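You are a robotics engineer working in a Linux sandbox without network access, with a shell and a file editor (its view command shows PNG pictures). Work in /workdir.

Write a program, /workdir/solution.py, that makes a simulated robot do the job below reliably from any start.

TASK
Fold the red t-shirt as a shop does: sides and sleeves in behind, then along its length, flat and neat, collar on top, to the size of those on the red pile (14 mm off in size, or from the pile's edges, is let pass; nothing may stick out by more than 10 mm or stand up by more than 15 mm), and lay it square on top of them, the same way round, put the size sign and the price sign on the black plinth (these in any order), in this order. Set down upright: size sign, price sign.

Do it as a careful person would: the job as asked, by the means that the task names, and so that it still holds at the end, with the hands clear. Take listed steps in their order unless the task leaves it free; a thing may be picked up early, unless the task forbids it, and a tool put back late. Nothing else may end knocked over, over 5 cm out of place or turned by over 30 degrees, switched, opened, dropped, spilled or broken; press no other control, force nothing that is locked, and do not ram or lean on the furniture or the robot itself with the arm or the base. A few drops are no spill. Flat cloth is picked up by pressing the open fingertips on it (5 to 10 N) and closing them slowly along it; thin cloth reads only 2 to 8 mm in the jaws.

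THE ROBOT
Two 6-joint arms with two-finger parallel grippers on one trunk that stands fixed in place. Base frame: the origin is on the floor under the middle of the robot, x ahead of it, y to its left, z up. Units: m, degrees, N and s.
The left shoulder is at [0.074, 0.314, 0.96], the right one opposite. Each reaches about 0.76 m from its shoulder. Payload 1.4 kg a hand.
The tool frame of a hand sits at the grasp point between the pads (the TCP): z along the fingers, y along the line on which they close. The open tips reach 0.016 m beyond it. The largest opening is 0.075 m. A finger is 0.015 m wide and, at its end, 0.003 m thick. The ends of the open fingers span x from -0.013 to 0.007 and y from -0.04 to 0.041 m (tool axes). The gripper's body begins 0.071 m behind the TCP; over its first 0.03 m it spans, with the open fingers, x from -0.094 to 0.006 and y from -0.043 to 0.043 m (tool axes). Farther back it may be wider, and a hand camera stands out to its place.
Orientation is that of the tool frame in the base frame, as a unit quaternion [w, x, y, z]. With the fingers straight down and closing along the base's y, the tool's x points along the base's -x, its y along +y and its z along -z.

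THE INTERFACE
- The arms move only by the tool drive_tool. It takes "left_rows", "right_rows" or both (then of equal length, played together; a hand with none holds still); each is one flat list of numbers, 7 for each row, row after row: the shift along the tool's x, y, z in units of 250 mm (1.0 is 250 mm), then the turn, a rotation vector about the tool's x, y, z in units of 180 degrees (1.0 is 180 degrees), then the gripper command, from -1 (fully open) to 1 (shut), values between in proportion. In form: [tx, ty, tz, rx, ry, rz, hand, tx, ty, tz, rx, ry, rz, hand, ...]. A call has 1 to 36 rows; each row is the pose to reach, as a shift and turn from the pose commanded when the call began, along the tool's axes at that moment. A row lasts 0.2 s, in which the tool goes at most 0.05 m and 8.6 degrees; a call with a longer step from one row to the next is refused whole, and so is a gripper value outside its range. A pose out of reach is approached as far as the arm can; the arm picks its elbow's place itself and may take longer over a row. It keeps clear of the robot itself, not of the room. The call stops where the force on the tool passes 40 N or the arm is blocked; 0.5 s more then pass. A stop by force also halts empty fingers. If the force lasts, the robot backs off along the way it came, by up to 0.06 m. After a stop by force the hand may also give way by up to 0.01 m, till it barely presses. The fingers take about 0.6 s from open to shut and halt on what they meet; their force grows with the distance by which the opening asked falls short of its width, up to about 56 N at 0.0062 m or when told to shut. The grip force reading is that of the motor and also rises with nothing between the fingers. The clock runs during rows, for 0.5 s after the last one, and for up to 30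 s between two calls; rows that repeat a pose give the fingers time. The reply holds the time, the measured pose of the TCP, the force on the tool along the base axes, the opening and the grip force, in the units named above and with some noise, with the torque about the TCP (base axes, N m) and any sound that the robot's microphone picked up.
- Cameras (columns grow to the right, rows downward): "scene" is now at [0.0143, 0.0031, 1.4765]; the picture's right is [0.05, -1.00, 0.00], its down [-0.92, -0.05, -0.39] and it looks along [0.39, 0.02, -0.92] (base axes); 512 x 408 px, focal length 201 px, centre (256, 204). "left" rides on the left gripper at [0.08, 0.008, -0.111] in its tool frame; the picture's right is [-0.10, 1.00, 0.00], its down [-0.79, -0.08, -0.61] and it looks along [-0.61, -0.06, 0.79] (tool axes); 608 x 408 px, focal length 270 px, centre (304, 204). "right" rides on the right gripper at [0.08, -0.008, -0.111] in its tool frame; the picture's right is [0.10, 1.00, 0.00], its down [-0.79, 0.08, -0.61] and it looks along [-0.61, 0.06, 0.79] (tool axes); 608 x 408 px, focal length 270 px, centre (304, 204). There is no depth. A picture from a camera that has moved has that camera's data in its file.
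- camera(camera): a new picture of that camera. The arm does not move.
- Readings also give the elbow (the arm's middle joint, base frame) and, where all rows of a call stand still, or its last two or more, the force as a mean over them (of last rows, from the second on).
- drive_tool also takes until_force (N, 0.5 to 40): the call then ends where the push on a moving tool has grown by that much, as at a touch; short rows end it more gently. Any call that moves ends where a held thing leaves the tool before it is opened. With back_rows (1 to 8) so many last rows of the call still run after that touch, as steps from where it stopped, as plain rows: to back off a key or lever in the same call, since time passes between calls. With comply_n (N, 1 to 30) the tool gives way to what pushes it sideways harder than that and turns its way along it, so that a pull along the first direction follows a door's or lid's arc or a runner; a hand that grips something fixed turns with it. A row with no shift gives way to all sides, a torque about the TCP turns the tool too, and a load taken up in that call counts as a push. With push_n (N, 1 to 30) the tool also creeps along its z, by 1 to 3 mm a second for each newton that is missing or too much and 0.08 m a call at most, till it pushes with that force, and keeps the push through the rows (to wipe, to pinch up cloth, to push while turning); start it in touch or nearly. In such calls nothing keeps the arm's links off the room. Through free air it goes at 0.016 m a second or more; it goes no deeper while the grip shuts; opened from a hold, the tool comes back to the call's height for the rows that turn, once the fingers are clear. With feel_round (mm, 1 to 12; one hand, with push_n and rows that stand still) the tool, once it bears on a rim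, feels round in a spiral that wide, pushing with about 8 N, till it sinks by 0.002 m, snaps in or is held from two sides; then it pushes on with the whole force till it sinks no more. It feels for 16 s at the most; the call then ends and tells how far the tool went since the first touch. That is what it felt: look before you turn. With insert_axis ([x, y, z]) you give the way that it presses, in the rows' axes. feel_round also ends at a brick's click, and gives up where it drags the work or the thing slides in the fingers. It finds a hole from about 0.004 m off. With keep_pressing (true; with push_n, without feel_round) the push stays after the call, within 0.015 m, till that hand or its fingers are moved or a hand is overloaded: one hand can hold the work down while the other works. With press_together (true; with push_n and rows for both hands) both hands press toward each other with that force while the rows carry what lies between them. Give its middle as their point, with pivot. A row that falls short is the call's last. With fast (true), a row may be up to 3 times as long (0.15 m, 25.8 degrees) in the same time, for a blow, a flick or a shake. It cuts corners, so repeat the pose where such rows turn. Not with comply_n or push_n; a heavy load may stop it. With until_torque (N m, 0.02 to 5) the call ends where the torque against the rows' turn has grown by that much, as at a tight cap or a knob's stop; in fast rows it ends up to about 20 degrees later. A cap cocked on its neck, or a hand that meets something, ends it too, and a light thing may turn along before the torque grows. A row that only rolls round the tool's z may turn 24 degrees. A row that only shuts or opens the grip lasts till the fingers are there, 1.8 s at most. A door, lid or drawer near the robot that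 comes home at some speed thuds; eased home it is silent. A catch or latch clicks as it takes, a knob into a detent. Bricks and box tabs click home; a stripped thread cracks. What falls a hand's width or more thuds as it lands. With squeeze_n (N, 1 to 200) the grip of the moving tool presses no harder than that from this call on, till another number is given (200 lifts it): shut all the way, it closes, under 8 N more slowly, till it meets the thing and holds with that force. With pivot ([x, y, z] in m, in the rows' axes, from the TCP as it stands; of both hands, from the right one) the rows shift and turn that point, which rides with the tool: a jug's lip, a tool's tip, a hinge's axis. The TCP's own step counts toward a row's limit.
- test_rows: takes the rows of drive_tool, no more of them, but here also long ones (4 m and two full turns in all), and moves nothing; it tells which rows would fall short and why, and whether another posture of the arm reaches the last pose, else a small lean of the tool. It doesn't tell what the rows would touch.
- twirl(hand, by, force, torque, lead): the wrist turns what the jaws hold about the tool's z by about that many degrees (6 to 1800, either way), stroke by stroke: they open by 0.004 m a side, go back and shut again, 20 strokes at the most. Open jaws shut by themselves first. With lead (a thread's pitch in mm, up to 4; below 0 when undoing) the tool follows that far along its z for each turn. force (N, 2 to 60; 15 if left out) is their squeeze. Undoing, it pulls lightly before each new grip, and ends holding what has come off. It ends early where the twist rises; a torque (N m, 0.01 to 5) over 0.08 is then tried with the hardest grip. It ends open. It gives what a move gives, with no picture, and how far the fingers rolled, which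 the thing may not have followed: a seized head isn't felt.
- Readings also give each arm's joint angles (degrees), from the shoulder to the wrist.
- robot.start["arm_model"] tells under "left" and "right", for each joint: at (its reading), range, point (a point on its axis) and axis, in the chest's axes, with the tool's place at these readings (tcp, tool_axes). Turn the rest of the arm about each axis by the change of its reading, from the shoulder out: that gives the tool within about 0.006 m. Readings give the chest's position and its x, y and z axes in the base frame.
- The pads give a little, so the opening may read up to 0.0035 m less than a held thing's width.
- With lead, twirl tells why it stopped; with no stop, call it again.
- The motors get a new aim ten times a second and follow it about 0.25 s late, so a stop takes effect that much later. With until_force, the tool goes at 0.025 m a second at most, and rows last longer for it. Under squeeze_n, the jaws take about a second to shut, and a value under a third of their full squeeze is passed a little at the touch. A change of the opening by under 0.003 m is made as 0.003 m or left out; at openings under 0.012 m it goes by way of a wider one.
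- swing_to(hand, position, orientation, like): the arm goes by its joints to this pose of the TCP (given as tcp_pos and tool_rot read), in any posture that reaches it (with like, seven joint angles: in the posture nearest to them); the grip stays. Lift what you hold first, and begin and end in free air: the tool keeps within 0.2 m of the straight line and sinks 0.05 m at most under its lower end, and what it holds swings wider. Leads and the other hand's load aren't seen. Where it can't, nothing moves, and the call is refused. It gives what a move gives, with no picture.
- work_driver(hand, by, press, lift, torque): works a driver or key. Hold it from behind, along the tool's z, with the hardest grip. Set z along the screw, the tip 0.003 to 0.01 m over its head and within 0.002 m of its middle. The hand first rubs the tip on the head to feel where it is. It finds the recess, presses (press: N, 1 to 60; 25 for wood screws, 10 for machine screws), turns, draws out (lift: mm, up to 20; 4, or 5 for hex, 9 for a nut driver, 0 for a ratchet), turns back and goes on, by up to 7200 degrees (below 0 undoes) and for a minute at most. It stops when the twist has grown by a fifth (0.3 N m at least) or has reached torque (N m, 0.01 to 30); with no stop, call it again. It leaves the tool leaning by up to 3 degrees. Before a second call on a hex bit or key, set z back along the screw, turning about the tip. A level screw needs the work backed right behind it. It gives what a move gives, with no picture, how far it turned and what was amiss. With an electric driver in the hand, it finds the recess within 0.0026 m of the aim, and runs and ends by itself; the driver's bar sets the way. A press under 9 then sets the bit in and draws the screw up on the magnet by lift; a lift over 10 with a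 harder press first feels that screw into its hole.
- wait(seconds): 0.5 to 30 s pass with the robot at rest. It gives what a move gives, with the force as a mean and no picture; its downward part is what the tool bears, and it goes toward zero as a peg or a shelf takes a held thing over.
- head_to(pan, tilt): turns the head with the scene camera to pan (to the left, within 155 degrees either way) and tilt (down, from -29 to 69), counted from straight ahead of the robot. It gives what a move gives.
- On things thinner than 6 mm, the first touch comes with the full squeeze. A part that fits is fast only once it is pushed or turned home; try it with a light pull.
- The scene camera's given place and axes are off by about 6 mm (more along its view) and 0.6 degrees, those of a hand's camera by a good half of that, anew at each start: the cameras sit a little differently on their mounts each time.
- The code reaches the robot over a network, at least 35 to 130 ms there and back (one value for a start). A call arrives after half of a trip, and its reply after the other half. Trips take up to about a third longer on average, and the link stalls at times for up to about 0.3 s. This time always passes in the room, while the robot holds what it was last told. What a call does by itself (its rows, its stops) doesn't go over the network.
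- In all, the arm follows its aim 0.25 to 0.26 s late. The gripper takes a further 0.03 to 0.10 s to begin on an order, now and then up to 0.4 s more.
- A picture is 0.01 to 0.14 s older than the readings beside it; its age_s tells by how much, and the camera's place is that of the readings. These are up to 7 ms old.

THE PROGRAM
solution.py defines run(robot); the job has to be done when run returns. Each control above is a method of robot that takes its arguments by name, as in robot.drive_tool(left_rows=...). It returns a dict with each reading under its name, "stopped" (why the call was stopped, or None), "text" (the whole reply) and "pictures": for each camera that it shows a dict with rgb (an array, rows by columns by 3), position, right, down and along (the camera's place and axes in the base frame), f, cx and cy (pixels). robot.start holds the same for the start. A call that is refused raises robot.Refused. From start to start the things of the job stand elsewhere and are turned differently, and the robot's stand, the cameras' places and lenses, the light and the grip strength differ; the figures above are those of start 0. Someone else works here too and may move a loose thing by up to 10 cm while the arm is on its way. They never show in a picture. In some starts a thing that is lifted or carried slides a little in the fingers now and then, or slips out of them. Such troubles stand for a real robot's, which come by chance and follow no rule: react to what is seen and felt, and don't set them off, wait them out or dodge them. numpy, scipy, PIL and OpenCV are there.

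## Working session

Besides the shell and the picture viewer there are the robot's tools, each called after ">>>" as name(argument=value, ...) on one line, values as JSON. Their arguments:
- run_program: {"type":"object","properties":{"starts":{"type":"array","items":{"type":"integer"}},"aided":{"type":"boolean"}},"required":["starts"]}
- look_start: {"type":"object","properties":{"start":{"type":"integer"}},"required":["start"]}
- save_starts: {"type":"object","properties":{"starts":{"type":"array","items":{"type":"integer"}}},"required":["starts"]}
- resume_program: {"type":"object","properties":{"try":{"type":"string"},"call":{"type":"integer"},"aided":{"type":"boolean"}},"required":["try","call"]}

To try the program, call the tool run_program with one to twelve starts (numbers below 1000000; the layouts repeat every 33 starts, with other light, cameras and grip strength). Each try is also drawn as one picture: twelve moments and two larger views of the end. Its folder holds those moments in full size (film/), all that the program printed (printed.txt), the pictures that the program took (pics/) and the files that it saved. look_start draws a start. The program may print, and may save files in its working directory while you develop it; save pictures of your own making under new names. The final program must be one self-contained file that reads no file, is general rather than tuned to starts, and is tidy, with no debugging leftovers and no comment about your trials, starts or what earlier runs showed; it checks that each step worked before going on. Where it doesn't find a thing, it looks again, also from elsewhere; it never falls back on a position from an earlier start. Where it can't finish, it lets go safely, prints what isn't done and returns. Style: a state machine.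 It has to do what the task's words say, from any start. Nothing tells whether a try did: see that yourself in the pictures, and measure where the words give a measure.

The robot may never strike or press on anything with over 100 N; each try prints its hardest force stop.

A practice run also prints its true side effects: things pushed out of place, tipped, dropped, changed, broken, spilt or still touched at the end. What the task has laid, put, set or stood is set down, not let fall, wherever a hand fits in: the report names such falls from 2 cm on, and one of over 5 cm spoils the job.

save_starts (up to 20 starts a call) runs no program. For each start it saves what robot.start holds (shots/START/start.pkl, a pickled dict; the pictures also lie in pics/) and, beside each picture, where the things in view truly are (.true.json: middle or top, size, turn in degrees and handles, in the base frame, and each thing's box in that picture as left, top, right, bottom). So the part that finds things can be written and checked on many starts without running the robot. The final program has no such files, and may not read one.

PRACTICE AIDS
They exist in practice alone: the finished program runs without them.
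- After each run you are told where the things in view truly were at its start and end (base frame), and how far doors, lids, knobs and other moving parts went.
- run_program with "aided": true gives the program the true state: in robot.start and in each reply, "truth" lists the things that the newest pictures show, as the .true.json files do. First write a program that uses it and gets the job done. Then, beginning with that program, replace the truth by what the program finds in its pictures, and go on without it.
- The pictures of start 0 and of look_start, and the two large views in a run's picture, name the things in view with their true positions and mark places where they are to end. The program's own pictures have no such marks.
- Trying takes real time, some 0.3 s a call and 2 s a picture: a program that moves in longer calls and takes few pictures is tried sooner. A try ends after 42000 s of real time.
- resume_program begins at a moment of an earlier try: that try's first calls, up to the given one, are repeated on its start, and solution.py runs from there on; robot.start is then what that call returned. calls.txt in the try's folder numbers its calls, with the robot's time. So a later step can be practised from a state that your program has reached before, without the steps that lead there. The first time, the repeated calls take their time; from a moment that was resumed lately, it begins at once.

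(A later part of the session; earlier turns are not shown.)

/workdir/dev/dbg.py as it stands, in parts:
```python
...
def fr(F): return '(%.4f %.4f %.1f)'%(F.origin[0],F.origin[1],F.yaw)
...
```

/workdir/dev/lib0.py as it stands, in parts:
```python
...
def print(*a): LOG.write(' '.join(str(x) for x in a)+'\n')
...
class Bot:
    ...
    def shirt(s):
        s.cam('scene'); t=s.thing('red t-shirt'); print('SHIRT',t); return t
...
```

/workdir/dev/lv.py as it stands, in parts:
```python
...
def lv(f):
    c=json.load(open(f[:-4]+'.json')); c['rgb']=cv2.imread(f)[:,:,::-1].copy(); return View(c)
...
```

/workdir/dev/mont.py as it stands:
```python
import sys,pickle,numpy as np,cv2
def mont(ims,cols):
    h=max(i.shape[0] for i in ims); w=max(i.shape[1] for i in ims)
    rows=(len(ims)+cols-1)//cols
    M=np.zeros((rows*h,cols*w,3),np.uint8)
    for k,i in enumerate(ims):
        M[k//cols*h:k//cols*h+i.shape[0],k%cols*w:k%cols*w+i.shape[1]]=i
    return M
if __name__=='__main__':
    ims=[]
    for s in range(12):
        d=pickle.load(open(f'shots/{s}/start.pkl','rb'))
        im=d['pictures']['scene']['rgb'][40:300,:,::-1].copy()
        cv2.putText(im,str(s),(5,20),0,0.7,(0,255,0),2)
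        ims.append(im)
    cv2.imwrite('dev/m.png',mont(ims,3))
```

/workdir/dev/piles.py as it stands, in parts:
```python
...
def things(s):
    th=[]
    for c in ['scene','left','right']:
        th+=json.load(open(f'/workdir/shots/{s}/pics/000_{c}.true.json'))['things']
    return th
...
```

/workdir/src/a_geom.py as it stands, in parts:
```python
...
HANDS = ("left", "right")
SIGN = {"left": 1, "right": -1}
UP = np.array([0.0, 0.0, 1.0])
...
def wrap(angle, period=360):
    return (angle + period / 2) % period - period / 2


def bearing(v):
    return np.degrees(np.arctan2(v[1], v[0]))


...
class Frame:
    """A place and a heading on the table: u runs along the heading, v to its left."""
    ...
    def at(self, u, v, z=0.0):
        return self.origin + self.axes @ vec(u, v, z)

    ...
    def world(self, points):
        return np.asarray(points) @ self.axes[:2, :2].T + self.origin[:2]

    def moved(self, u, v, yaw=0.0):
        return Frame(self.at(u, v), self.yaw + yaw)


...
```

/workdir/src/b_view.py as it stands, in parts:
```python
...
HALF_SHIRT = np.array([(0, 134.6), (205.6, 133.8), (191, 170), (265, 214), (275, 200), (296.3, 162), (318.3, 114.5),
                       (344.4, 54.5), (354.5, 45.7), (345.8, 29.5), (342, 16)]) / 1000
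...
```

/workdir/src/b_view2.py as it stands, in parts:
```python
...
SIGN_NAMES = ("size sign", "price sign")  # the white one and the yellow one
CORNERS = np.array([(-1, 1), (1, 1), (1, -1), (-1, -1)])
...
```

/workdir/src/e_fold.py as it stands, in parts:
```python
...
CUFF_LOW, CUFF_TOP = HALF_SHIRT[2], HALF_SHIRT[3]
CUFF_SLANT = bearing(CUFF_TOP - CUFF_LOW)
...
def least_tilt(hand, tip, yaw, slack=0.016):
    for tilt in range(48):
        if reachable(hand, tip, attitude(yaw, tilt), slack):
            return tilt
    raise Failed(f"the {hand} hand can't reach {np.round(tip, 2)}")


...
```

```bash
cd /workdir && for f in h20 h21 h22 e21 e22; do echo "#### $f"; cat dev/$f.py; done; sed -n 1,30p dev/h18.py; cat dev/lv.py; cat dev/fake.py; cat dev/v.py; cat dev/piles.py
```

```text
#### h20
def watch(arms,hand,point,heading,dist=0.2,h=0.08,tilt=45):
    t=point-turn('z',heading)[:,0]*dist+UP*h
    arms.travel(hand,t,lean_to_reach(hand,t,attitude(heading,tilt)),FULL_OPEN)
def u_turn(arms,pk,pile,beta=55,L=0.133,z=0.02,opening=0.03,skew=-14,lift=0.075,zrel=0.018,over=0.012,sweep=0.02,speed=0.06):
    kw('UTURN',locals()); h='right'
    v=arms.look('scene'); l=pk.local(block_edges(v,pk,PACKAGE,0.022))
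    side=np.median(l[(l[:,1]<-0.05)&(np.abs(l[:,0])<0.02),1]); log('side',side)
    e=pk.at(0,side); rot=lean_to_reach(h,e+0.05*UP,attitude(pk.yaw+skew),slack=0.016); log(rot)
    if not pinch(arms,{h:(e,rot[:,1],rot)},opening): raise Failed('pinch')
    snap(arms,h,'grip')
    p=arms.tip(h)[0].copy(); g=pk.local(p); log('g',g); yaw=pk.yaw; poses=[]; n=int((pk.yaw-pile.yaw)/6); d=(pk.yaw-pile.yaw)/n
    for i in range(n):
        p=p+turn('z',yaw-d/2-90-beta)[:,0]*np.radians(d)*L/np.sin(np.radians(beta)); yaw-=d
        p[2]=TABLE+min(z,0.008*(i+1))+(0.04-z)*max(0,(i-n+6)/5)
        poses.append((p.copy(),lean_to_reach(h,p,attitude(yaw+skew*max(0,1-i/6)),slack=0.016)))
    for k in range(3):
        arms.follow({h:poses[k*n//3:(k+1)*n//3]},speed=speed); snap(arms,h,'turn%d'%k); snap(arms,'left','turn%d'%k)
    def pose(v,z):
        t=pile.at(g[0],v,z); return t,attitude(pile.yaw,least_tilt(h,t,pile.yaw,0.02))
    arms.follow({h:[pose(0.09,lift),pose(0.04,lift)]},speed=0.06); snap(arms,h,'half'); snap(arms,'left','half')
    arms.follow({h:[pose(0.0,lift),pose(g[1]+0.02,PILE_TOP+zrel+0.004),pose(g[1]-over,PILE_TOP+zrel)]},speed=0.06); snap(arms,h,'laid'); snap(arms,'left','laid')
    arms.shift({h:-pile.axes[:,1]*0.013},opening=0.03,speed=0.02)
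    smooth_out(arms,(h,),-pile.axes[:,1],PILE_TOP+sweep,0.04); arms.park(h)
def corner_of(local,s,slant=50):
    p=local*(1,s); p=p[(p[:,0]>0.26)&(p[:,0]<0.38)&(p[:,1]>0.052)&(p[:,1]<0.11)]
    d=p@vec(np.cos(np.radians(slant)),np.sin(np.radians(slant))); return p[d>d.max()-0.002].mean(0)
def shoulder_fold2(arms,strip,head=45,top=0.075,zend=0.03,sweep=0.027,spread=0.004,m=0.176,depth=0.008,speed=0.12,opening=0.034,h1=95,inset=0.002,back=0.006,short=0.012,stroke=0.035,slant=45):
    kw('SH2',locals())
    v=arms.look('scene'); local=strip.local(v.lift(v.cloth_edges(),FOLD_EDGE)); grips={}; tilt={}
    for h in HANDS:
        s=SIGN[h]; e=corner_of(local,s,slant); log(h,e)
        edge=strip.at(e[0],s*e[1]); yaw=strip.yaw-s*head
        tilt[h]=max(30,least_tilt(h,edge+0.04*UP,yaw,0.018)); rot=attitude(yaw,tilt[h]); inward=-s*rot[:,1]
        grips[h]=(edge+inward*inset-turn('z',yaw)[:,0]*back,inward,rot)
    ok=pinch(arms,grips,opening,depth)
    snap(arms,'right','sh'); snap(arms,'left','sh')
    if not ok: raise Failed('shoulder pinch')
    g={h:strip.local(arms.tip(h)[0]) for h in HANDS}; log(' g',g,tilt); paths={h:[] for h in HANDS}
    for sh in np.linspace(0,1,17)[1:]:
        over=(1-np.cos(np.pi*sh))/2; z=np.interp(over,(0,0.03,0.12,0.85,1),(0,0.6*top,top,top,zend))
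        for h in HANDS:
            s=SIGN[h]; goal=2*m-g[h][0]+short
            tip=strip.at(g[h][0]+(goal-g[h][0])*over,g[h][1]+s*spread*min(1,3*sh),z)
            paths[h].append((tip,lean_to_reach(h,tip,attitude(strip.yaw-(head+(h1-head)*over)*s,tilt[h]+(32-tilt[h])*over),slack=0.016)))
    for a,b in ((0,10),(10,16)):
        arms.follow({h:paths[h][a:b] for h in HANDS},speed=speed); snap(arms,'left','at%d'%b)
    snap(arms,'scene','end')
    smooth_out(arms,HANDS,-strip.axes[:,0],sweep,stroke)
    for h in HANDS: arms.park(h)
    return strip.moved(0.088,0,180)
#### h21
def press_drag(arms,holds,frames,opening=0.04,depth=0.003,speed=0.07,stretch=0.0,above=0.025):
    """holds: hand -> (u, v, heading) in the moving frames"""
    kw('DRAG',locals())
    steps=frames[:1]+[between(a,b,s) for a,b in zip(frames,frames[1:]) for s in np.linspace(0,1,int(max(np.linalg.norm(a.origin-b.origin)/0.02,abs(a.yaw-b.yaw)/6))+2)[1:]]
    paths={}
    for h,(u,v,head) in holds.items():
        paths[h]=[]
        for f,share in zip(steps,np.linspace(0,1,len(steps))):
            t=f.at(u+np.sign(u)*stretch*share,v,-depth); rot=lean_to_reach(h,t+0.01*UP,attitude(f.yaw+head),slack=0.018)
            paths[h].append((t+UP*abs(rot[2,1])*opening/2,rot))
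    order=sorted(holds,key=lambda h:paths[h][0][0][0])
    for h in order:
        t,r=paths[h][0]; t=t+(above+0.045)*UP; arms.travel(h,t,lean_to_reach(h,t,r,slack=0.018),opening) if np.linalg.norm(arms.tip(h)[0]-t)>0.1 else None
    for z,sp in ((above+0.045,0.1),(above,0.08),(0,0.04)):
        arms.follow({h:[(t+z*UP,lean_to_reach(h,t+z*UP,r,slack=0.016)) for t,r in paths[h][:1]] for h in holds},speed=sp)
    ok=arms.follow({h:paths[h][1:] for h in holds},speed=speed)
    arms.rise(list(holds),above+0.045)
    if not ok: raise Failed('drag')
def turn_strip(arms,strip,goal,stretch=0.003,over=6,opening=0.04):
    a=strip.moved(0.175,0); b=goal.moved(0.175,0); mid=between(a,b,0.5)
    press_drag(arms,{'left':(0.115,0.02,-15),'right':(-0.115,-0.02,-60)},[a,mid],opening,stretch=stretch); snap(arms,'scene','mid')
    press_drag(arms,{'left':(0.115,-0.025,-122),'right':(-0.105,0.025,-165)},[mid,b.moved(0,0,over),b],opening,stretch=stretch)
    for h in HANDS[::-1]: arms.park(h)
def shoulder_fold3(arms,strip,hem_x=0.6,head=58,top=0.075,zend=0.03,sweep=0.027,spread=0.004,m=0.176,force=10,speed=0.12,opening=0.034,h1=130,inset=0.002,back=0.006,short=0.012,stroke=0.035,slant=45,tilt0=32):
    kw('SH3',locals())
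    v=arms.look('scene'); local=strip.local(v.lift(v.cloth_edges(),FOLD_EDGE)); grips={}
    for h in HANDS:
        s=-SIGN[h]; e=corner_of(local,s,slant); log(h,e)
        edge=strip.at(e[0],s*e[1]); yaw=strip.yaw-s*head
        rot=attitude(yaw,tilt0); inward=-s*rot[:,1]
        grips[h]=(edge+inward*inset-turn('z',yaw)[:,0]*back,inward,rot)
    ok=pinch(arms,grips,opening,force)
    snap(arms,'right','sh'); snap(arms,'left','sh')
    if not ok: raise Failed('shoulder pinch')
    g={h:strip.local(arms.tip(h)[0]) for h in HANDS}; log(' g',g); paths={h:[] for h in HANDS}
    pull=max(strip.origin[0]-hem_x,0)
    if pull>0.005:
        arms.follow({h:[(strip.at(g[h][0]+pull*f,g[h][1]-SIGN[h]*spread,z),grips[h][2]) for f,z in ((0.2,0.012),(1,0.025))] for h in HANDS},speed=0.08); strip=strip.moved(pull,0)
    for sh in np.linspace(0,1,17)[1:]:
        over=(1-np.cos(np.pi*sh))/2; z=np.interp(over,(0,0.03,0.12,0.85,1),(0.02,0.6*top,top,top,zend))
        for h in HANDS:
            s=-SIGN[h]; goal=2*m-g[h][0]+short
            tip=strip.at(g[h][0]+(goal-g[h][0])*over,g[h][1]+s*spread,z)
            paths[h].append((tip,lean_to_reach(h,tip,attitude(strip.yaw-(head+(h1-head)*over)*s,tilt0),slack=0.016)))
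    for a,b in ((0,10),(10,16)):
        arms.follow({h:paths[h][a:b] for h in HANDS},speed=speed); snap(arms,'left','at%d'%b)
    snap(arms,'scene','end')
    smooth_out(arms,HANDS,-strip.axes[:,0],sweep,stroke)
    for h in HANDS: arms.park(h)
    return strip.moved(0.088,0,-180)
def find_strip2(arms,guess):
    v=arms.look('scene'); m=view_blob(v,guess.at(0.18,0)); sc,f=match_outline(v,m,STRIP,FOLD_EDGE,guess.yaw+np.arange(-30,31,3))
    f,n=fit_outline(v.lift(v.cloth_edges(),FOLD_EDGE),f,STRIP); log('strip',fr(f),n,sc); profile(arms,f,'strip',v=v); return f
#### h22
HALF_PACKAGE=np.array([(-87,80),(-40,84),(30,81),(82,74)])/1000
PACKAGE=np.vstack([HALF_PACKAGE,HALF_PACKAGE[::-1]*(1,-1)])
def find_package(arms,near,name='look'):
    v=snap(arms,'scene',name); f=find_block(v,PACKAGE,0.024,near); l=f.local(block_edges(v,f,PACKAGE,0.024))
    log('package',fr(f),'want',fr(near),'size',(np.ptp(l,axis=0)*1000).round()); return f
def slide2(arms,pk,pile,lift=0.075,opening=0.03,ug=0.0,zrel=0.018,over=0.012,sweep=0.024,speed=0.06,force=10,inset=0.0,look=True):
    kw('SLIDE',locals()); h='right'
    v=arms.look('scene'); l=pk.local(block_edges(v,pk,PACKAGE,0.024))
    side=np.median(l[(l[:,1]<-0.05)&(np.abs(l[:,0]-ug)<0.02),1]); log('side',side)
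    e=pk.at(ug,side+inset); tilt=least_tilt(h,e+0.05*UP,pk.yaw,0.02); rot=attitude(pk.yaw,tilt)
    if not pinch(arms,{h:(e,rot[:,1],rot)},opening,force): raise Failed('pinch')
    g=pk.local(arms.tip(h)[0]); log('g',g)
    def pose(F,v,z):
        t=F.at(g[0],v,z); return t,lean_to_reach(h,t,attitude(F.yaw,tilt),slack=0.018)
    def see(n):
        if look: snap(arms,h,n); snap(arms,'left',n)
    b=pile.moved(0,WIDTH+0.02)
    arms.follow({h:[pose(between(pk,b,s),g[1],0.012+(lift-0.012)*s) for s in np.linspace(0,1,7)[1:]]},speed=speed); see('lifted')
    arms.follow({h:[pose(pile,0.02,lift)]},speed=speed); see('half')
    arms.follow({h:[pose(pile,g[1]+0.02,PILE_TOP+zrel+0.008),pose(pile,g[1]-over,PILE_TOP+zrel)]},speed=speed); see('laid')
    arms.shift({h:-pile.axes[:,1]*0.013},opening=0.03,speed=0.02)
    smooth_out(arms,(h,),-pile.axes[:,1],PILE_TOP+sweep,0.04); arms.park(h)
def judge(arms,pile,name='final'):
    overhead(arms,'right',pile.at(0,0,0.055),0.3); snap(arms,'right',name+'top')
    a=bearing(pile.origin-arm_base('right')); t=pile.at(0,0,0.13)-turn('z',a)[:,0]*0.15
    arms.travel('right',t,lean_to_reach('right',t,attitude(a,45)),FULL_OPEN); snap(arms,'right',name+'side'); arms.park('right'); snap(arms,'scene',name)
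#### e21
def run(robot):
    n=number(); k=counter()
    try:
        arms=resumed(robot,'032_start%d'%n)
        strip={856:Frame((0.2703,0.0169),1.8),889:Frame((0.2724,0.0185),1.2),988:Frame((0.2719,0.0116),3.3)}[n]
        strip=find_strip2(arms,strip)
        goal=Frame((0.29+0.354,0.0),180)
        turn_strip(arms,strip,goal,opening=[0.04,0.06][k%2])
        strip=find_strip2(arms,goal)
        overhead(arms,'left',strip.at(0.18,0),0.33); snap(arms,'left','top'); arms.park('left')
        pk=shoulder_fold3(arms,strip); measure(arms,pk,'final')
    except Exception as e:
        import traceback; log(traceback.format_exc())
#### e22
def run(robot):
    n=number(); k=counter()
    try:
        arms=resumed(robot,'032_start%d'%n)
        pk=find_package(arms,Frame((0.506,-0.003),0)); pile=find_block(arms.look('scene'),FOLDED,PILE_TOP,Frame((0.53,-0.3),0)); log('pile',fr(pile))
        goals=[pile.moved(0,0.24)]
        if k==0: goals=[Frame((0.6,-0.03),-22)]+goals
        for goal in goals:
            press_drag(arms,{'right':(0,0,0)},[pk,goal],FULL_OPEN,depth=0.001,above=0.035); arms.park('right'); pk=find_package(arms,goal,'dragged')
        watch(arms,'left',vec(0.53,-0.15,TABLE),-55,0.17,0.07,45)
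        slide2(arms,pk,pile,lift=[0.075,0.1][k%2]); arms.rise(['left'],0.12); arms.park('left')
        judge(arms,pile)
    except Exception as e:
        import traceback; log(traceback.format_exc())
def kw(name,d): log(name,{k:v for k,v in d.items() if isinstance(v,(float,int,str,tuple))})
def unmoved_for(sign,width):
    def unmoved(local):
        own = sign * local[:, 1]
        return ((local[:, 0] < 0.004) | ((own > 0.12) & (local[:, 0] < 0.15))
                | ((own < 0.05) & (local[:, 0] > 0.33) & (own > -0.05))
                | ((own < 0.05) & off_cuffs(local) & (width > 0.2)))
    return unmoved
def side2(arms,shirt,hand,half,mode='back',back=0.02,first=(0.0,0.02),sweep=0.013,taper=0.0,share0=0.3,arc=0.55,bow=0.015,stroke=0.06):
    kw('SIDE',locals())
    sign=SIGN[hand]; width=half+(0.1346 if hand=='left' else half)
    if mode=='before': corner(arms,shirt,hand,half-taper)
    cuff = shirt.at(*(CUFF_LOW + share0 * (CUFF_TOP - CUFF_LOW)) * (1, sign))
    yaw = shirt.yaw + sign * CUFF_SLANT
    rot = attitude(yaw, least_tilt(hand, cuff + 0.05 * UP, yaw))
    if not pinch(arms, {hand: (cuff, -sign * rot[:, 1], rot)}): raise Failed("pinch")
    view = arms.look("scene")
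    shirt = fit_outline(view.lift(view.cloth_edges(), CLOTH), shirt, SHIRT, unmoved_for(sign,width), (0.005, 0.002, 0.002))[0]
    u, v = shirt.local(arms.tip(hand)[0]) * (1, sign)
    radius = v - half
    goal = vec(u + first[0], half - radius + first[1])
    poses, tilt = [], least_tilt(hand, cuff, yaw)
    for share in np.linspace(0, 1, 13)[1:]:
        over, up = (1 - np.cos(np.pi * share)) / 2, np.sin(np.pi * share)
        tip = shirt.at(u + (goal[0] - u) * share - bow * up, sign * (v + (goal[1] - v) * over), arc * radius * up + 0.018 * share)
        yaw = shirt.yaw + sign * (CUFF_SLANT - 2*CUFF_SLANT * over)
        tilt = max(tilt, least_tilt(hand, tip, yaw, 0.016 + 0.012 * share))
        poses.append((tip, attitude(yaw, tilt)))
    arms.follow({hand: poses}, speed=0.1)
    rot = poses[-1][1]
import json,glob,os,sys
src=''.join(open(f).read() for f in sorted(glob.glob('/workdir/src/[a-x]_*.py')))
exec(src)
np.set_printoptions(precision=4,suppress=True,linewidth=170)
def lv(f):
    c=json.load(open(f[:-4]+'.json')); c['rgb']=cv2.imread(f)[:,:,::-1].copy(); return View(c)
def fr(F): return '(%.4f %.4f %.1f)'%(F.origin[0],F.origin[1],F.yaw)
def ortho(view,F,z,half=0.13,res=0.0007,pts=(),polys=()):
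    n=int(2*half/res); a=half-np.arange(n)*res; U,V=np.meshgrid(a,a,indexing='ij')
    P=F.origin+np.stack([U,V,np.full_like(U,z)],-1)@F.axes.T
    im=view.sample(view.rgb[:,:,::-1].copy(),P)
    px=lambda l:np.round((half-np.asarray(l)[...,::-1])/res).astype(np.int32)
    for p in polys: cv2.polylines(im,[px(p)],True,(255,255,0),1)
    for p in pts: cv2.circle(im,tuple(map(int,px(p))),1,(0,255,0),-1)
    return im
sys.path.insert(0,'/workdir/dev')
from mont import mont
def show(ims,cols): cv2.imwrite('/workdir/dev/m.png',mont(ims,cols))
"""dry run of solution.py against a kinematic stand-in (checks script errors, reach and row limits only)"""
import os,sys,pickle,shutil
k=int(sys.argv[1]); d='/tmp/fake_start%d'%k; shutil.rmtree(d,ignore_errors=True); os.makedirs(d); os.chdir(d)
exec(open('/workdir/solution.py').read())
class Fake:
    class Refused(Exception): pass
    def __init__(s):
        s.start=pickle.load(open('/workdir/shots/%d/start.pkl'%(k%33),'rb')); s.t=0; s.cmd={}; s.pose={}; s.w={h:0.075 for h in HANDS}
        for h in HANDS:
            w,x,y,z=s.start[h+'_tool_rot']; s.pose[h]=(np.array(s.start[h+'_tcp_pos']),Rotation.from_quat([x,y,z,w]).as_matrix())
    def r(s):
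        o=dict(t=round(s.t,1),stopped=None,text='',pictures={})
        for h in HANDS:
            x,y,z,w=Rotation.from_matrix(s.pose[h][1]).as_quat()
            o.update({h+'_tcp_pos':s.pose[h][0].tolist(),h+'_tool_rot':[w,x,y,z],h+'_force':[0,0,0],h+'_gripper_width':s.w[h],h+'_finger_force':0})
        return o
    def wait(s,seconds): s.t+=seconds; return s.r()
    def head_to(s,**k): return s.r()
    def camera(s,camera): o=s.r(); o['pictures'][camera]=s.start['pictures'][camera]; return o
    def drive_tool(s,**kw):
        n=set()
        for h in HANDS:
            if h+'_rows' in kw:
                rows=np.array(kw[h+'_rows']).reshape(-1,7); n.add(len(rows)); p0,R0=s.cmd.get(h,s.pose[h]); p,R=p0,R0; assert len(rows)<=36
                for r in rows:
                    p2,R2=p0+R0@r[:3]*0.25,R0@exp_turn(r[3:6]*np.pi)
                    m=3 if kw.get('fast') else 1; assert np.linalg.norm(p2-p)<=0.05*m and np.degrees(np.linalg.norm(log_turn(R.T@R2)))<=8.6*m,'row too long'
                    P=Posture(h,p2,R2)
                    if P.slack<0.003 or np.any(np.abs(P.joints)>(145,116,172,88,80,117)): print('UNREACHABLE',h,p2,P.joints.round(0),P.slack)
                    p,R=p2,R2
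                s.cmd[h]=s.pose[h]=(p,R); s.w[h]=max((1-rows[-1,6])/2*0.075,0.003)
        for h in HANDS: s.pose[h]=(np.maximum(s.pose[h][0],(-9,-9,TABLE+0.016)),s.pose[h][1])
        assert len(n)==1; s.t+=0.5+0.2*n.pop(); return s.r()
def calibrate(robot,n=8):
    arms=Arms(robot)
    for h in HANDS: arms.park(h)
    sys.path.insert(0,'/workdir/dev'); from piles import things
    t=[t for t in things(k%33) if t['name']=='red t-shirt'][0]; c=np.array(t['own_corners']); h=(c[0]+c[1])/2
    return arms,Frame(h,bearing(np.array(t['neck'])-h))
_fo=fit_outline
def fit_outline(points,frame,*a,**k): return (frame,100) if len(a)>2 or len(a[0])<20 else _fo(points,frame,*a,**k)
def side_line(local,sign,span=None): return 0.005,0.0815,0.001
def fit_line(a,b): return 0.0,(0.17 if NS[0]<2 or NS[0]>12 else 0),0.001
def find_block(view,polygon,top,near=None): return near
def block_edges(view,frame,polygon,top):
    a=np.linspace(0,1,30)[:,None,None]; return frame.world((polygon+(np.roll(polygon,-1,0)-polygon)*a).reshape(-1,2))
def find_strip(arms,guess): return guess
find_strip2=find_strip
def corner_of(l,s,slant): return vec(0.335,0.066)
def counter(): return k//33
_res=resumed
def resumed(robot,f):
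    for h in HANDS: robot.pose[h]=forward(h,PARK*(SIGN[h],1,1,1,1,1))
    return _res(robot,f)
run(Fake()); LOG.close()
L=open('log.txt').read().split('\n'); print('\n'.join(x[:170] for x in L[-int(sys.argv[2]) if len(sys.argv)>2 else -4:]))
import sys,cv2,numpy as np,glob
sys.path.insert(0,'/workdir/dev')
from mont import mont
# usage: v.py cols scale file[:x0,y0,x1,y1] ...
cols=int(sys.argv[1]);sc=float(sys.argv[2]);ims=[]
for a in sys.argv[3:]:
    f,*c=a.split(':')
    for g in sorted(glob.glob(f)):
        im=cv2.imread(g)
        if c:
            x0,y0,x1,y1=map(int,c[0].split(','));im=im[y0:y1,x0:x1]
        s=float(c[1]) if len(c)>1 else sc
        im=cv2.resize(im,None,fx=s,fy=s,interpolation=cv2.INTER_CUBIC if s>1 else cv2.INTER_AREA)
        cv2.putText(im,(g.split('/')[1].split('start')[-1]+' ' if g.startswith('runs') else '')+g.split('/')[-1][:-4],(3,14),0,0.5,(0,255,0),1)
        ims.append(im)
cv2.imwrite('/workdir/dev/m.png',mont(ims,cols))
import json,numpy as np
def things(s):
    th=[]
    for c in ['scene','left','right']:
        th+=json.load(open(f'/workdir/shots/{s}/pics/000_{c}.true.json'))['things']
    return th
if __name__=='__main__':
  for s in range(33):
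    th=things(s); p=[t for t in th if 'folded' in t['name'] or 'pile' in t['name']]
    pl=[t for t in th if 'plinth' in t['name']]
    if not p: print(s,'none',pl[0]['top'] if pl else None); continue
    t=p[-1]; c=np.array(t.get('centre',t.get('top'))); col=(t['yaw']+90+180)%360-180
    near=c[:2]-0.089*np.array([np.cos(np.radians(col)),np.sin(np.radians(col))])
    sw=np.degrees(np.arctan2(near[1]+0.3,near[0]-0.06))
    print(s,t['name'],len(p),c,'col %.0f swing %.0f c-sw %.0f dist %.2f'%(col,sw,col-sw,np.hypot(near[1]+0.3,near[0]-0.06)),pl[0]['top'] if pl else None)
  print(p)
```

```bash
cd /workdir && cat > dev/lay.py <<'EOF'
exec(open('/workdir/dev/lv.py').read())
from piles import things
def lay(k):
    th=things(k%33); d={}
    t=[t for t in th if t['name']=='red t-shirt'][0]; c=np.array(t['own_corners']); h=(c[0]+c[1])/2
    d['shirt']=Frame(h[:2]+(0.01,0),bearing(np.array(t['neck'])[:2]-h[:2]))
    p=[t for t in th if 'folded' in t['name'] or 'pile' in t['name']][-1]; c=np.array(p.get('centre',p.get('top')))
    d['pile']=Frame(c[:2]+(0.01,0),wrap(p['yaw']+90))
    pl=[t for t in th if 'plinth' in t['name']][0]; d['plinth']=Frame(np.array(pl['top'][:2])+(0.01,0),0); d['edge']=pl['top'][0]-0.09+0.01
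    d['signs']={}
    for n in SIGN_NAMES:
        s=[t for t in th if n in t['name']]
        if s: d['signs'][n]=Frame(np.array(s[0].get('centre',s[0].get('top'))[:2])+(0.01,0),s[0]['yaw'])
    return d
if __name__=='__main__':
  for k in range(33):
    try: d=lay(k)
    except Exception as e: print(k,e); continue
    f=lambda F:'(%.2f %.2f %3.0f)'%(F.origin[0],F.origin[1],F.yaw)
    left=d['pile'].world(CORNERS*(0.089,0.0815))[:,1].max()
    print('%2d edge %.3f'%(k,d['edge']),'shirt',f(d['shirt']),'pile',f(d['pile']),'left %.2f'%left,'plinth %.2f'%(d['plinth'].origin[1]+0.092),*[f(s) for s in d['signs'].values()])
EOF
python3 dev/lay.py; python3 -c "
import sys; sys.path.insert(0,'/workdir/dev')
from piles import things
for t in things(0): print(t)" | cut -c1-420 | head -12
```

```text
 0 edge 0.335 shirt (0.40 0.03   1) pile (0.58 -0.28 -18) left -0.18 plinth -0.25 (0.41 0.26 -17) (0.54 0.43 -111)
 1 edge 0.235 shirt (0.32 -0.04  -6) pile (0.49 -0.43  -7) left -0.33 plinth -0.35 (0.41 0.32 -104) (0.48 0.22 -118)
 2 edge 0.185 shirt (0.30 0.01   5) pile (0.53 -0.34  -9) left -0.24 plinth -0.25 (0.26 0.46 -86) (0.27 0.31 153)
 3 edge 0.235 shirt (0.28 0.03  -2) pile (0.58 -0.35   2) left -0.26 plinth -0.30 (0.31 0.26  51) (0.42 0.35  16)
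 4 edge 0.285 shirt (0.38 0.00   4) pile (0.59 -0.28   7) left -0.18 plinth -0.25 (0.43 0.24 159) (0.65 0.32 -140)
 5 edge 0.285 shirt (0.34 -0.01   7) pile (0.59 -0.30  -3) left -0.22 plinth -0.25 (0.48 0.46 -97) (0.38 0.26 -153)
 6 edge 0.235 shirt (0.28 -0.08  -6) pile (0.59 -0.40   6) left -0.31 plinth -0.35 (0.35 0.14 160) (0.40 0.23 163)
7 list index out of range
 8 edge 0.335 shirt (0.37 -0.05  -3) pile (0.58 -0.53 -20) left -0.42 plinth -0.35 (0.45 0.27 -99) (0.49 0.12 170)
 9 edge 0.285 shirt (0.31 -0.07   2) pile (0.57 -0.38  14) left -0.28 plinth -0.35 (0.40 0.12 -124) (0.59 0.33 -101)
10 edge 0.235 shirt (0.29 0.02   0) pile (0.57 -0.40 -24) left -0.29 plinth -0.35 (0.39 0.39 164) (0.60 0.20 -84)
11 edge 0.285 shirt (0.37 0.04  15) pile (0.58 -0.27   1) left -0.19 plinth -0.20 (0.48 0.39  73) (0.55 0.45 165)
12 edge 0.235 shirt (0.31 0.03  15) pile (0.47 -0.31   5) left -0.22 plinth -0.20 (0.33 0.36 -120) (0.46 0.44 -40)
13 list index out of range
14 list index out of range
15 edge 0.235 shirt (0.29 0.00   5) pile (0.47 -0.41  -8) left -0.32 plinth -0.25 (0.40 0.22 -12) (0.32 0.26  66)
16 list index out of range
17 edge 0.235 shirt (0.32 -0.04   9) pile (0.60 -0.34  -5) left -0.25 plinth -0.30 (0.38 0.31  51) (0.48 0.33 165)
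18 list index out of range
19 edge 0.335 shirt (0.42 -0.11   4) pile (0.57 -0.46  31) left -0.34 plinth -0.35 (0.41 0.20 -114) (0.49 0.34 150)
20 list index out of range
21 list index out of range
22 edge 0.185 shirt (0.31 -0.06  13) pile (0.41 -0.48  -5) left -0.39 plinth -0.30 (0.26 0.28 -47) (0.42 0.27 -65)
23 list index out of range
24 list index out of range
25 edge 0.235 shirt (0.30 -0.07   0) pile (0.50 -0.39  27) left -0.28 plinth -0.35 (0.37 0.12 -39) (0.60 0.22  30)
26 edge 0.185 shirt (0.27 -0.06  -8) pile (0.45 -0.47 -36) left -0.35 plinth -0.40 (0.39 0.16 -49) (0.57 0.15 113)
27 edge 0.235 shirt (0.26 0.09   2) pile (0.53 -0.28 -19) left -0.18 plinth -0.20 (0.39 0.38 -127) (0.46 0.37 -50)
28 edge 0.285 shirt (0.32 -0.09   7) pile (0.60 -0.45  -5) left -0.36 plinth -0.35 (0.34 0.23 -93) (0.49 0.28   0)
29 edge 0.185 shirt (0.26 0.01   2) pile (0.47 -0.44 -24) left -0.33 plinth -0.30 (0.28 0.31   3) (0.40 0.28  78)
30 list index out of range
31 edge 0.285 shirt (0.34 0.04  -3) pile (0.53 -0.31  -9) left -0.21 plinth -0.25 (0.41 0.47 -28) (0.54 0.28  75)
32 edge 0.235 shirt (0.35 0.12 -10) pile (0.51 -0.22  10) left -0.13 plinth -0.20 (0.33 0.37 116) (0.51 0.47 -26)
{'name': 'red t-shirt', 'centre': [0.572, 0.029, 0.742], 'corners': [[0.392, -0.109, 0.742], [0.663, -0.179, 0.743], [0.655, 0.24, 0.743], [0.387, 0.16, 0.745]], 'top_z': 0.749, 'own_corners': [[0.392, -0.109, 0.742], [0.387, 0.16, 0.745], [0.655, 0.24, 0.743], [0.663, -0.179, 0.743]], 'lies_open': 1.0, 'neck': [0.732, 0.032, 0.742], 'box': [210, 126, 299, 193]}
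{'name': 'size sign', 'centre': [0.403, 0.256, 0.761], 'size': [0.052, 0.026, 0.042], 'yaw': -17.0, 'tilt': 0, 'foot_top_z': [0.74, 0.782], 'box': [192, 177, 206, 193]}
{'name': 'black plinth', 'top': [0.415, -0.34, 0.755], 'size': [0.184, 0.07], 'yaw': -90.0}
{'name': 'price sign', 'centre': [0.531, 0.432, 0.761], 'size': [0.052, 0.026, 0.042], 'yaw': -111.0, 'tilt': 0, 'foot_top_z': [0.74, 0.782], 'box': [155, 151, 172, 165]}
{'name': 'folded red t-shirt', 'centre': [0.573, -0.278, 0.77], 'size': [0.163, 0.178, 0.02], 'yaw': -105.0, 'tilt': 0, 'foot_top_z': [0.76, 0.78], 'box': [309, 150, 343, 173]}
{'name': 'folded red t-shirt', 'centre': [0.57, -0.282, 0.75], 'size': [0.163, 0.178, 0.02], 'yaw': -108.0, 'tilt': 0, 'foot_top_z': [0.738, 0.762], 'box': [306, 150, 338, 176]}
{'name': 'red t-shirt', 'centre': [0.572, 0.029, 0.742], 'corners': [[0.392, -0.109, 0.742], [0.663, -0.179, 0.743], [0.655, 0.24, 0.743], [0.387, 0.16, 0.745]], 'top_z': 0.749, 'own_corners': [[0.392, -0.109, 0.742], [0.387, 0.16, 0.745], [0.655, 0.24, 0.743], [0.663, -0.179, 0.743]], 'lies_open': 1.0, 'neck': [0.732, 0.032, 0.742], 'box': [0, 188, 145, 320]}
{'name': 'size sign', 'centre': [0.403, 0.256, 0.761], 'size': [0.052, 0.026, 0.042], 'yaw': -17.0, 'tilt': 0, 'foot_top_z': [0.74, 0.782], 'box': [57, 176, 105, 225]}
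{'name': 'black plinth', 'top': [0.415, -0.34, 0.755], 'size': [0.184, 0.07], 'yaw': -90.0}
{'name': 'price sign', 'centre': [0.531, 0.432, 0.761], 'size': [0.052, 0.026, 0.042], 'yaw': -111.0, 'tilt': 0, 'foot_top_z': [0.74, 0.782], 'box': [238, 242, 246, 272]}
{'name': 'folded red t-shirt', 'centre': [0.573, -0.278, 0.77], 'size': [0.163, 0.178, 0.02], 'yaw': -105.0, 'tilt': 0, 'foot_top_z': [0.76, 0.78]}
{'name': 'folded red t-shirt', 'centre': [0.57, -0.282, 0.75], 'size': [0.163, 0.178, 0.02], 'yaw': -108.0, 'tilt': 0, 'foot_top_z': [0.738, 0.762]}
```

```bash
cd /workdir && ls runs | cut -c1-3 | uniq -c | tr '\n' ' '; echo; ls runs | grep -E '^00[0-9]' | tr '\n' ' '; ls dev | tr '\n' ' '; grep -l find_sign dev/*.py
```

```text
      1 002       1 004       1 005       4 006       3 007       8 008      12 009      12 010      12 011      12 012      12 013       1 014       1 015       1 016       1 017       1 018       1 019       1 020       1 021       1 022       1 023       1 024       1 025       1 026       1 027       1 028       1 029       1 030      12 031      12 032       1 033       1 034       1 035       1 036       1 037       1 038       1 039       1 040       1 041       1 042       1 043       1 044       1 045 
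002_start1 004_start0 005_start2 006_start10 006_start15 006_start2 006_start29 007_start10 007_start2 007_start29 008_start10 008_start12 008_start15 008_start2 008_start27 008_start29 008_start3 008_start30 009_start115 009_start148 009_start16 009_start181 009_start214 009_start247 009_start280 009_start313 009_start346 009_start379 009_start49 009_start82 b.sh bb.sh cal.py cal2.py cal3.py cal4.py counter dbg.py e1.py e10.py e11.py e12.py e13.py e14.py e15.py e16.py e17.py e18.py e19.py e2.py e20.py e21.py e22.py e3.py e4.py e5.py e6.py e7.py e8.py e9.py fake.py g.sh h11.py h12.py h14.py h15.py h16.py h17.py h18.py h19.py h20.py h21.py h22.py h9.py handerr.py kin.py l2.py lay.py lib0.py list.py lv.py m.png m2.png mont.py o.sh ortho.py p.sh piles.py prep.pkl t1.py t2.py t3.py tips.py tmpl.py v.py views.pkl dev/t3.py
```

```bash
cd /workdir && cat dev/t3.py; cat dev/g.sh dev/o.sh dev/p.sh; ls runs/032_start856; tail -5 runs/032_start856/calls.txt | cut -c1-200; cat runs/032_start856/printed.txt | head
```

```text
exec(open('/workdir/dev/lv.py').read())
import time
for s in range(33):
    out=[]; t0=time.time()
    v=lv(f'shots/{s}/pics/000_scene.png'); table=find_table(v)
    from piles import things
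    pl=[t for t in things(s) if 'plinth' in t['name']][0]['top']
    xs=np.arange(0.1,0.5,0.002); ins=inside(np.c_[xs,0*xs+0.2],table)>0; out.append('edge%+.0f y%.2f'%((xs[ins][0]-pl[0]+0.09)*1000,table[:,1].max()))
    try: P=find_plinth(v,table); out.append('pl %+.0f %+.0f %.0f'%(*((P.origin-pl)[:2]*1000),P.yaw))
    except Failed: out.append('pl -')
    for c in ('scene','left'):
        v=lv(f'shots/{s}/pics/000_{c}.png')
        for t in json.load(open(f'shots/{s}/pics/000_{c}.true.json'))['things']:
            if 'sign' in t['name'] and 'box' in t:
                try: F=find_sign(v,table,t['name']); out.append('%s%s %+3.0f %+3.0f %+3.0f %.2f'%(c[0],t['name'][0],*((F.origin-t['centre'])[:2]*1000),wrap(F.yaw-t['yaw'],180),F.misfit))
                except Failed: out.append(c[0]+t['name'][0]+' -')
    print(s,'|'.join(out),'%.1fs'%(time.time()-t0))
#!/bin/bash
# g.sh RUN pattern : grep the logs
for s in $(ls -d /workdir/runs/${1}_start* | sed 's/.*start//' | sort -n); do echo "== $s"; grep -E "$2" /workdir/runs/${1}_start$s/log.txt | cut -c1-${3:-170}; done
#!/bin/bash
# o.sh RUN name cols box : ortho of picture `name` for all starts of a run, in numeric order
r=$1; n=$2; cols=$3; box=$4; f=""
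for s in $(ls -d /workdir/runs/${r}_start* | sed 's/.*start//' | sort -n); do f="$f $(ls runs/${r}_start$s/v*_$n.png 2>/dev/null | tail -1)"; done
python3 dev/ortho.py $cols $box $f
#!/bin/bash
# p.sh RUN name cols scale [crop] : picture `name` for all starts of a run
r=$1; n=$2; f=""
for s in $(ls -d /workdir/runs/${r}_start* | sed 's/.*start//' | sort -n); do for g in $(ls runs/${r}_start$s/v*_$n.png 2>/dev/null | tail -1); do f="$f $g${5:+:$5}"; done; done
python3 dev/v.py $3 $4 $f
calls.txt
film
film.png
log.txt
pics
printed.txt
solution.py
v01_look_s.json
v01_look_s.png
v02_held_s.json
v02_held_s.png
v03_leftdone_s.json
v03_leftdone_s.png
v04_look_s.json
v04_look_s.png
v05_held_s.json
v05_held_s.png
v06_rightdone_s.json
v06_rightdone_s.png
v07_striptop_l.json
v07_striptop_l.png
v08_stripside_l.json
v08_stripside_l.png
v09_look_s.json
v09_look_s.png
v10_look_s.json
v10_look_s.png
v11_sh_r.json
v11_sh_r.png
100 195.7 s drive_tool
101 197.0 s drive_tool
102 198.2 s drive_tool
103 199.9 s drive_tool
104 200.0 s camera
```

```bash
cd /workdir && python3 - <<'EOF'
import re
s=open('dev/lay.py').read()
s=s.replace("p=[t for t in th if 'folded' in t['name'] or 'pile' in t['name']][-1]; c=","p=([t for t in th if 'folded' in t['name'] or 'pile' in t['name']] or [dict(centre=[0.55,-0.5,0],yaw=-90)])[-1]; c=")
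open('dev/lay.py','w').write(s)
EOF
python3 dev/lay.py | grep -E '^( 7|7|13|14|16|18|20|21|23|24|30) '
cat > /tmp/r.py <<'EOF'
import sys; sys.path.insert(0,'/workdir/dev')
from lay import *
def tilts(shirt):
    out=[]
    for hand in HANDS:
        s=SIGN[hand]; sh=HALF_SHIRT[6]*(1,s); sl=shirt.moved(*sh,s*15).moved(*-sh)
        c=sl.at(*(CUFF_LOW+0.7*(CUFF_TOP-CUFF_LOW))*(1,s))
        for t,y,sk in ((c+0.04*UP,sl.yaw+s*CUFF_SLANT,0.016),(c+0.04*UP,sl.yaw+s*(CUFF_SLANT-20),0.016),(shirt.at(0.25,-0.04*s,0.03),shirt.yaw-s*CUFF_SLANT,0.028)):
            try: out.append('%2d'%least_tilt(hand,t,y,sk))
            except Failed: out.append('XX')
    return ' '.join(out)
for k in range(33):
    try: d=lay(k)
    except Exception as e: print(k,e); continue
    sh=d['shirt']; x=max(d['edge']+0.015+0.135*abs(np.sin(np.radians(sh.yaw))),0.27); p=sh.moved(min(0,x-sh.origin[0]),0)
    print('%2d'%k,fr(sh),tilts(sh),'|',fr(p),tilts(p))
EOF
python3 /tmp/r.py
```

```text
 7 edge 0.285 shirt (0.37 -0.02  -3) pile (0.56 -0.50   0) left -0.42 plinth -0.35 (0.38 0.26  30) (0.42 0.14  33)
13 edge 0.335 shirt (0.40 -0.06   9) pile (0.56 -0.50   0) left -0.42 plinth -0.30 (0.38 0.25 -173) (0.45 0.17 -61)
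14 edge 0.285 shirt (0.35 -0.07  -2) pile (0.56 -0.50   0) left -0.42 plinth -0.35 (0.35 0.18  16) (0.56 0.22 -72)
16 edge 0.335 shirt (0.35 0.00   1) pile (0.56 -0.50   0) left -0.42 plinth -0.25 (0.45 0.21 163) (0.42 0.39 -156)
18 edge 0.285 shirt (0.34 -0.08  -4) pile (0.56 -0.50   0) left -0.42 plinth -0.35 (0.38 0.21   1) (0.38 0.29 145)
20 edge 0.335 shirt (0.37 -0.03  -3) pile (0.56 -0.50   0) left -0.42 plinth -0.40 (0.43 0.21 -69) (0.52 0.13 -42)
21 edge 0.285 shirt (0.38 -0.05   7) pile (0.56 -0.50   0) left -0.42 plinth -0.30 (0.40 0.35 -58) (0.35 0.27 123)
23 edge 0.185 shirt (0.29 -0.11   3) pile (0.56 -0.50   0) left -0.42 plinth -0.35 (0.35 0.40 -74) (0.28 0.27 -132)
24 edge 0.285 shirt (0.38 -0.05   7) pile (0.56 -0.50   0) left -0.42 plinth -0.30 (0.41 0.30  91) (0.45 0.37   8)
30 edge 0.285 shirt (0.30 0.04  -2) pile (0.56 -0.50   0) left -0.42 plinth -0.25 (0.48 0.29  -9) (0.58 0.39  51)
 0 (0.3995 0.0255 1.1) 33 25 XX 46 32 XX | (0.3526 0.0246 1.1) 14 13 38 23 19 46
 1 (0.3225 -0.0385 -6.3) 21 17 44  0  0 29 | (0.2703 -0.0328 -6.3)  0  3 33  0  0 19
 2 (0.3010 0.0100 5.2)  0  0 28  6  8 35 | (0.2701 0.0072 5.2)  0  0 23  0  0 29
 3 (0.2780 0.0255 -2.4)  0  0 25  0  0 30 | (0.2700 0.0258 -2.4)  0  0 24  0  0 28
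 4 (0.3760 0.0000 3.5) 22 18 45 32 25 XX | (0.3084 -0.0042 3.5)  0  0 32  5  7 34
 5 (0.3410 -0.0115 7.0)  0  4 38 21 18 40 | (0.3165 -0.0145 7.0)  0  0 33 12 12 35
 6 (0.2765 -0.0810 -5.5)  8  9 42  0  0 16 | (0.2700 -0.0804 -5.5)  5  7 41  0  0 14
 7 (0.3670 -0.0155 -2.6) 30 23 XX 18 16 42 | (0.3062 -0.0127 -2.6)  4  7 35  0  0 30
 8 (0.3730 -0.0540 -3.3) 44 30 XX 16 15 38 | (0.3579 -0.0531 -3.3) 36 26 XX 11 11 35
 9 (0.3105 -0.0675 1.8)  4  7 42  0  3 26 | (0.3041 -0.0677 1.8)  1  5 41  0  1 25
10 (0.2875 0.0235 0.1)  0  0 26  0  0 32 | (0.2700 0.0235 0.1)  0  0 23  0  0 29
11 (0.3745 0.0435 15.3)  0  2 35 XX 39 XX | (0.3369 0.0332 15.3)  0  0 28 37 29 XX
12 (0.3065 0.0320 15.2)  0  0 22 26 21 43 | (0.2861 0.0265 15.2)  0  0 19 18 16 39
13 (0.4040 -0.0610 9.4) XX 25 XX 39 32 XX | (0.3725 -0.0662 9.4) 21 15 XX 29 24 41
14 (0.3505 -0.0655 -2.4) 35 24 XX  9  9 33 | (0.3058 -0.0636 -2.4) 11 11 43  0  0 24
15 (0.2930 0.0015 4.6)  0  0 28  2  4 32 | (0.2701 -0.0003 4.6)  0  0 24  0  0 28
16 (0.3485 0.0010 1.2) 14 13 40 18 16 41 | (0.3485 0.0010 1.2) 14 13 40 18 16 41
17 (0.3235 -0.0450 8.9)  0  0 38 14 13 33 | (0.2715 -0.0531 8.9)  0  0 29  0  0 23
18 (0.3370 -0.0775 -4.1) 35 24 XX  1  4 28 | (0.3097 -0.0755 -4.1) 20 16 47  0  0 23
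19 (0.4160 -0.1065 4.3) XX 44 XX 36 30 46 | (0.3602 -0.1107 4.3) XX 26 XX 18 16 33
20 (0.3705 -0.0305 -3.1) 36 26 XX 17 15 40 | (0.3573 -0.0298 -3.1) 30 22 XX 12 12 38
21 (0.3755 -0.0525 7.1) 25 18 XX 29 24 43 | (0.3172 -0.0598 7.1)  0  0 40  9 10 30
22 (0.3060 -0.0630 13.3)  0  0 35 12 12 29 | (0.2710 -0.0713 13.3)  0  0 29  1  3 21
23 (0.2855 -0.1125 2.8)  0  3 45  0  0 17 | (0.2700 -0.1132 2.8)  0  0 43  0  0 14
24 (0.3800 -0.0485 6.8) 28 20 XX 31 25 44 | (0.3164 -0.0561 6.8)  0  0 39  9  9 30
25 (0.3005 -0.0745 0.1)  5  7 43  0  0 23 | (0.2700 -0.0745 0.1)  0  0 37  0  0 17
26 (0.2685 -0.0635 -8.0)  6  8 39  0  0 15 | (0.2685 -0.0635 -8.0)  6  8 39  0  0 15
27 (0.2575 0.0925 2.4)  0  0 12  0  0 39 | (0.2575 0.0925 2.4)  0  0 12  0  0 39
28 (0.3200 -0.0915 7.5)  0  4 45  9  9 27 | (0.3175 -0.0918 7.5)  0  3 45  8  9 26
29 (0.2605 0.0125 2.4)  0  0 22  0  0 27 | (0.2605 0.0125 2.4)  0  0 22  0  0 27
30 (0.3015 0.0425 -2.3)  0  2 27  0  1 37 | (0.3015 0.0425 -2.3)  0  2 27  0  1 37
31 (0.3375 0.0375 -3.1) 13 12 35 10 10 42 | (0.3073 0.0391 -3.1)  2  4 29  0  1 37
32 (0.3500 0.1155 -9.7) 19 17 31 20 14 XX | (0.2737 0.1285 -9.7)  0  0 14  0  0 42
```

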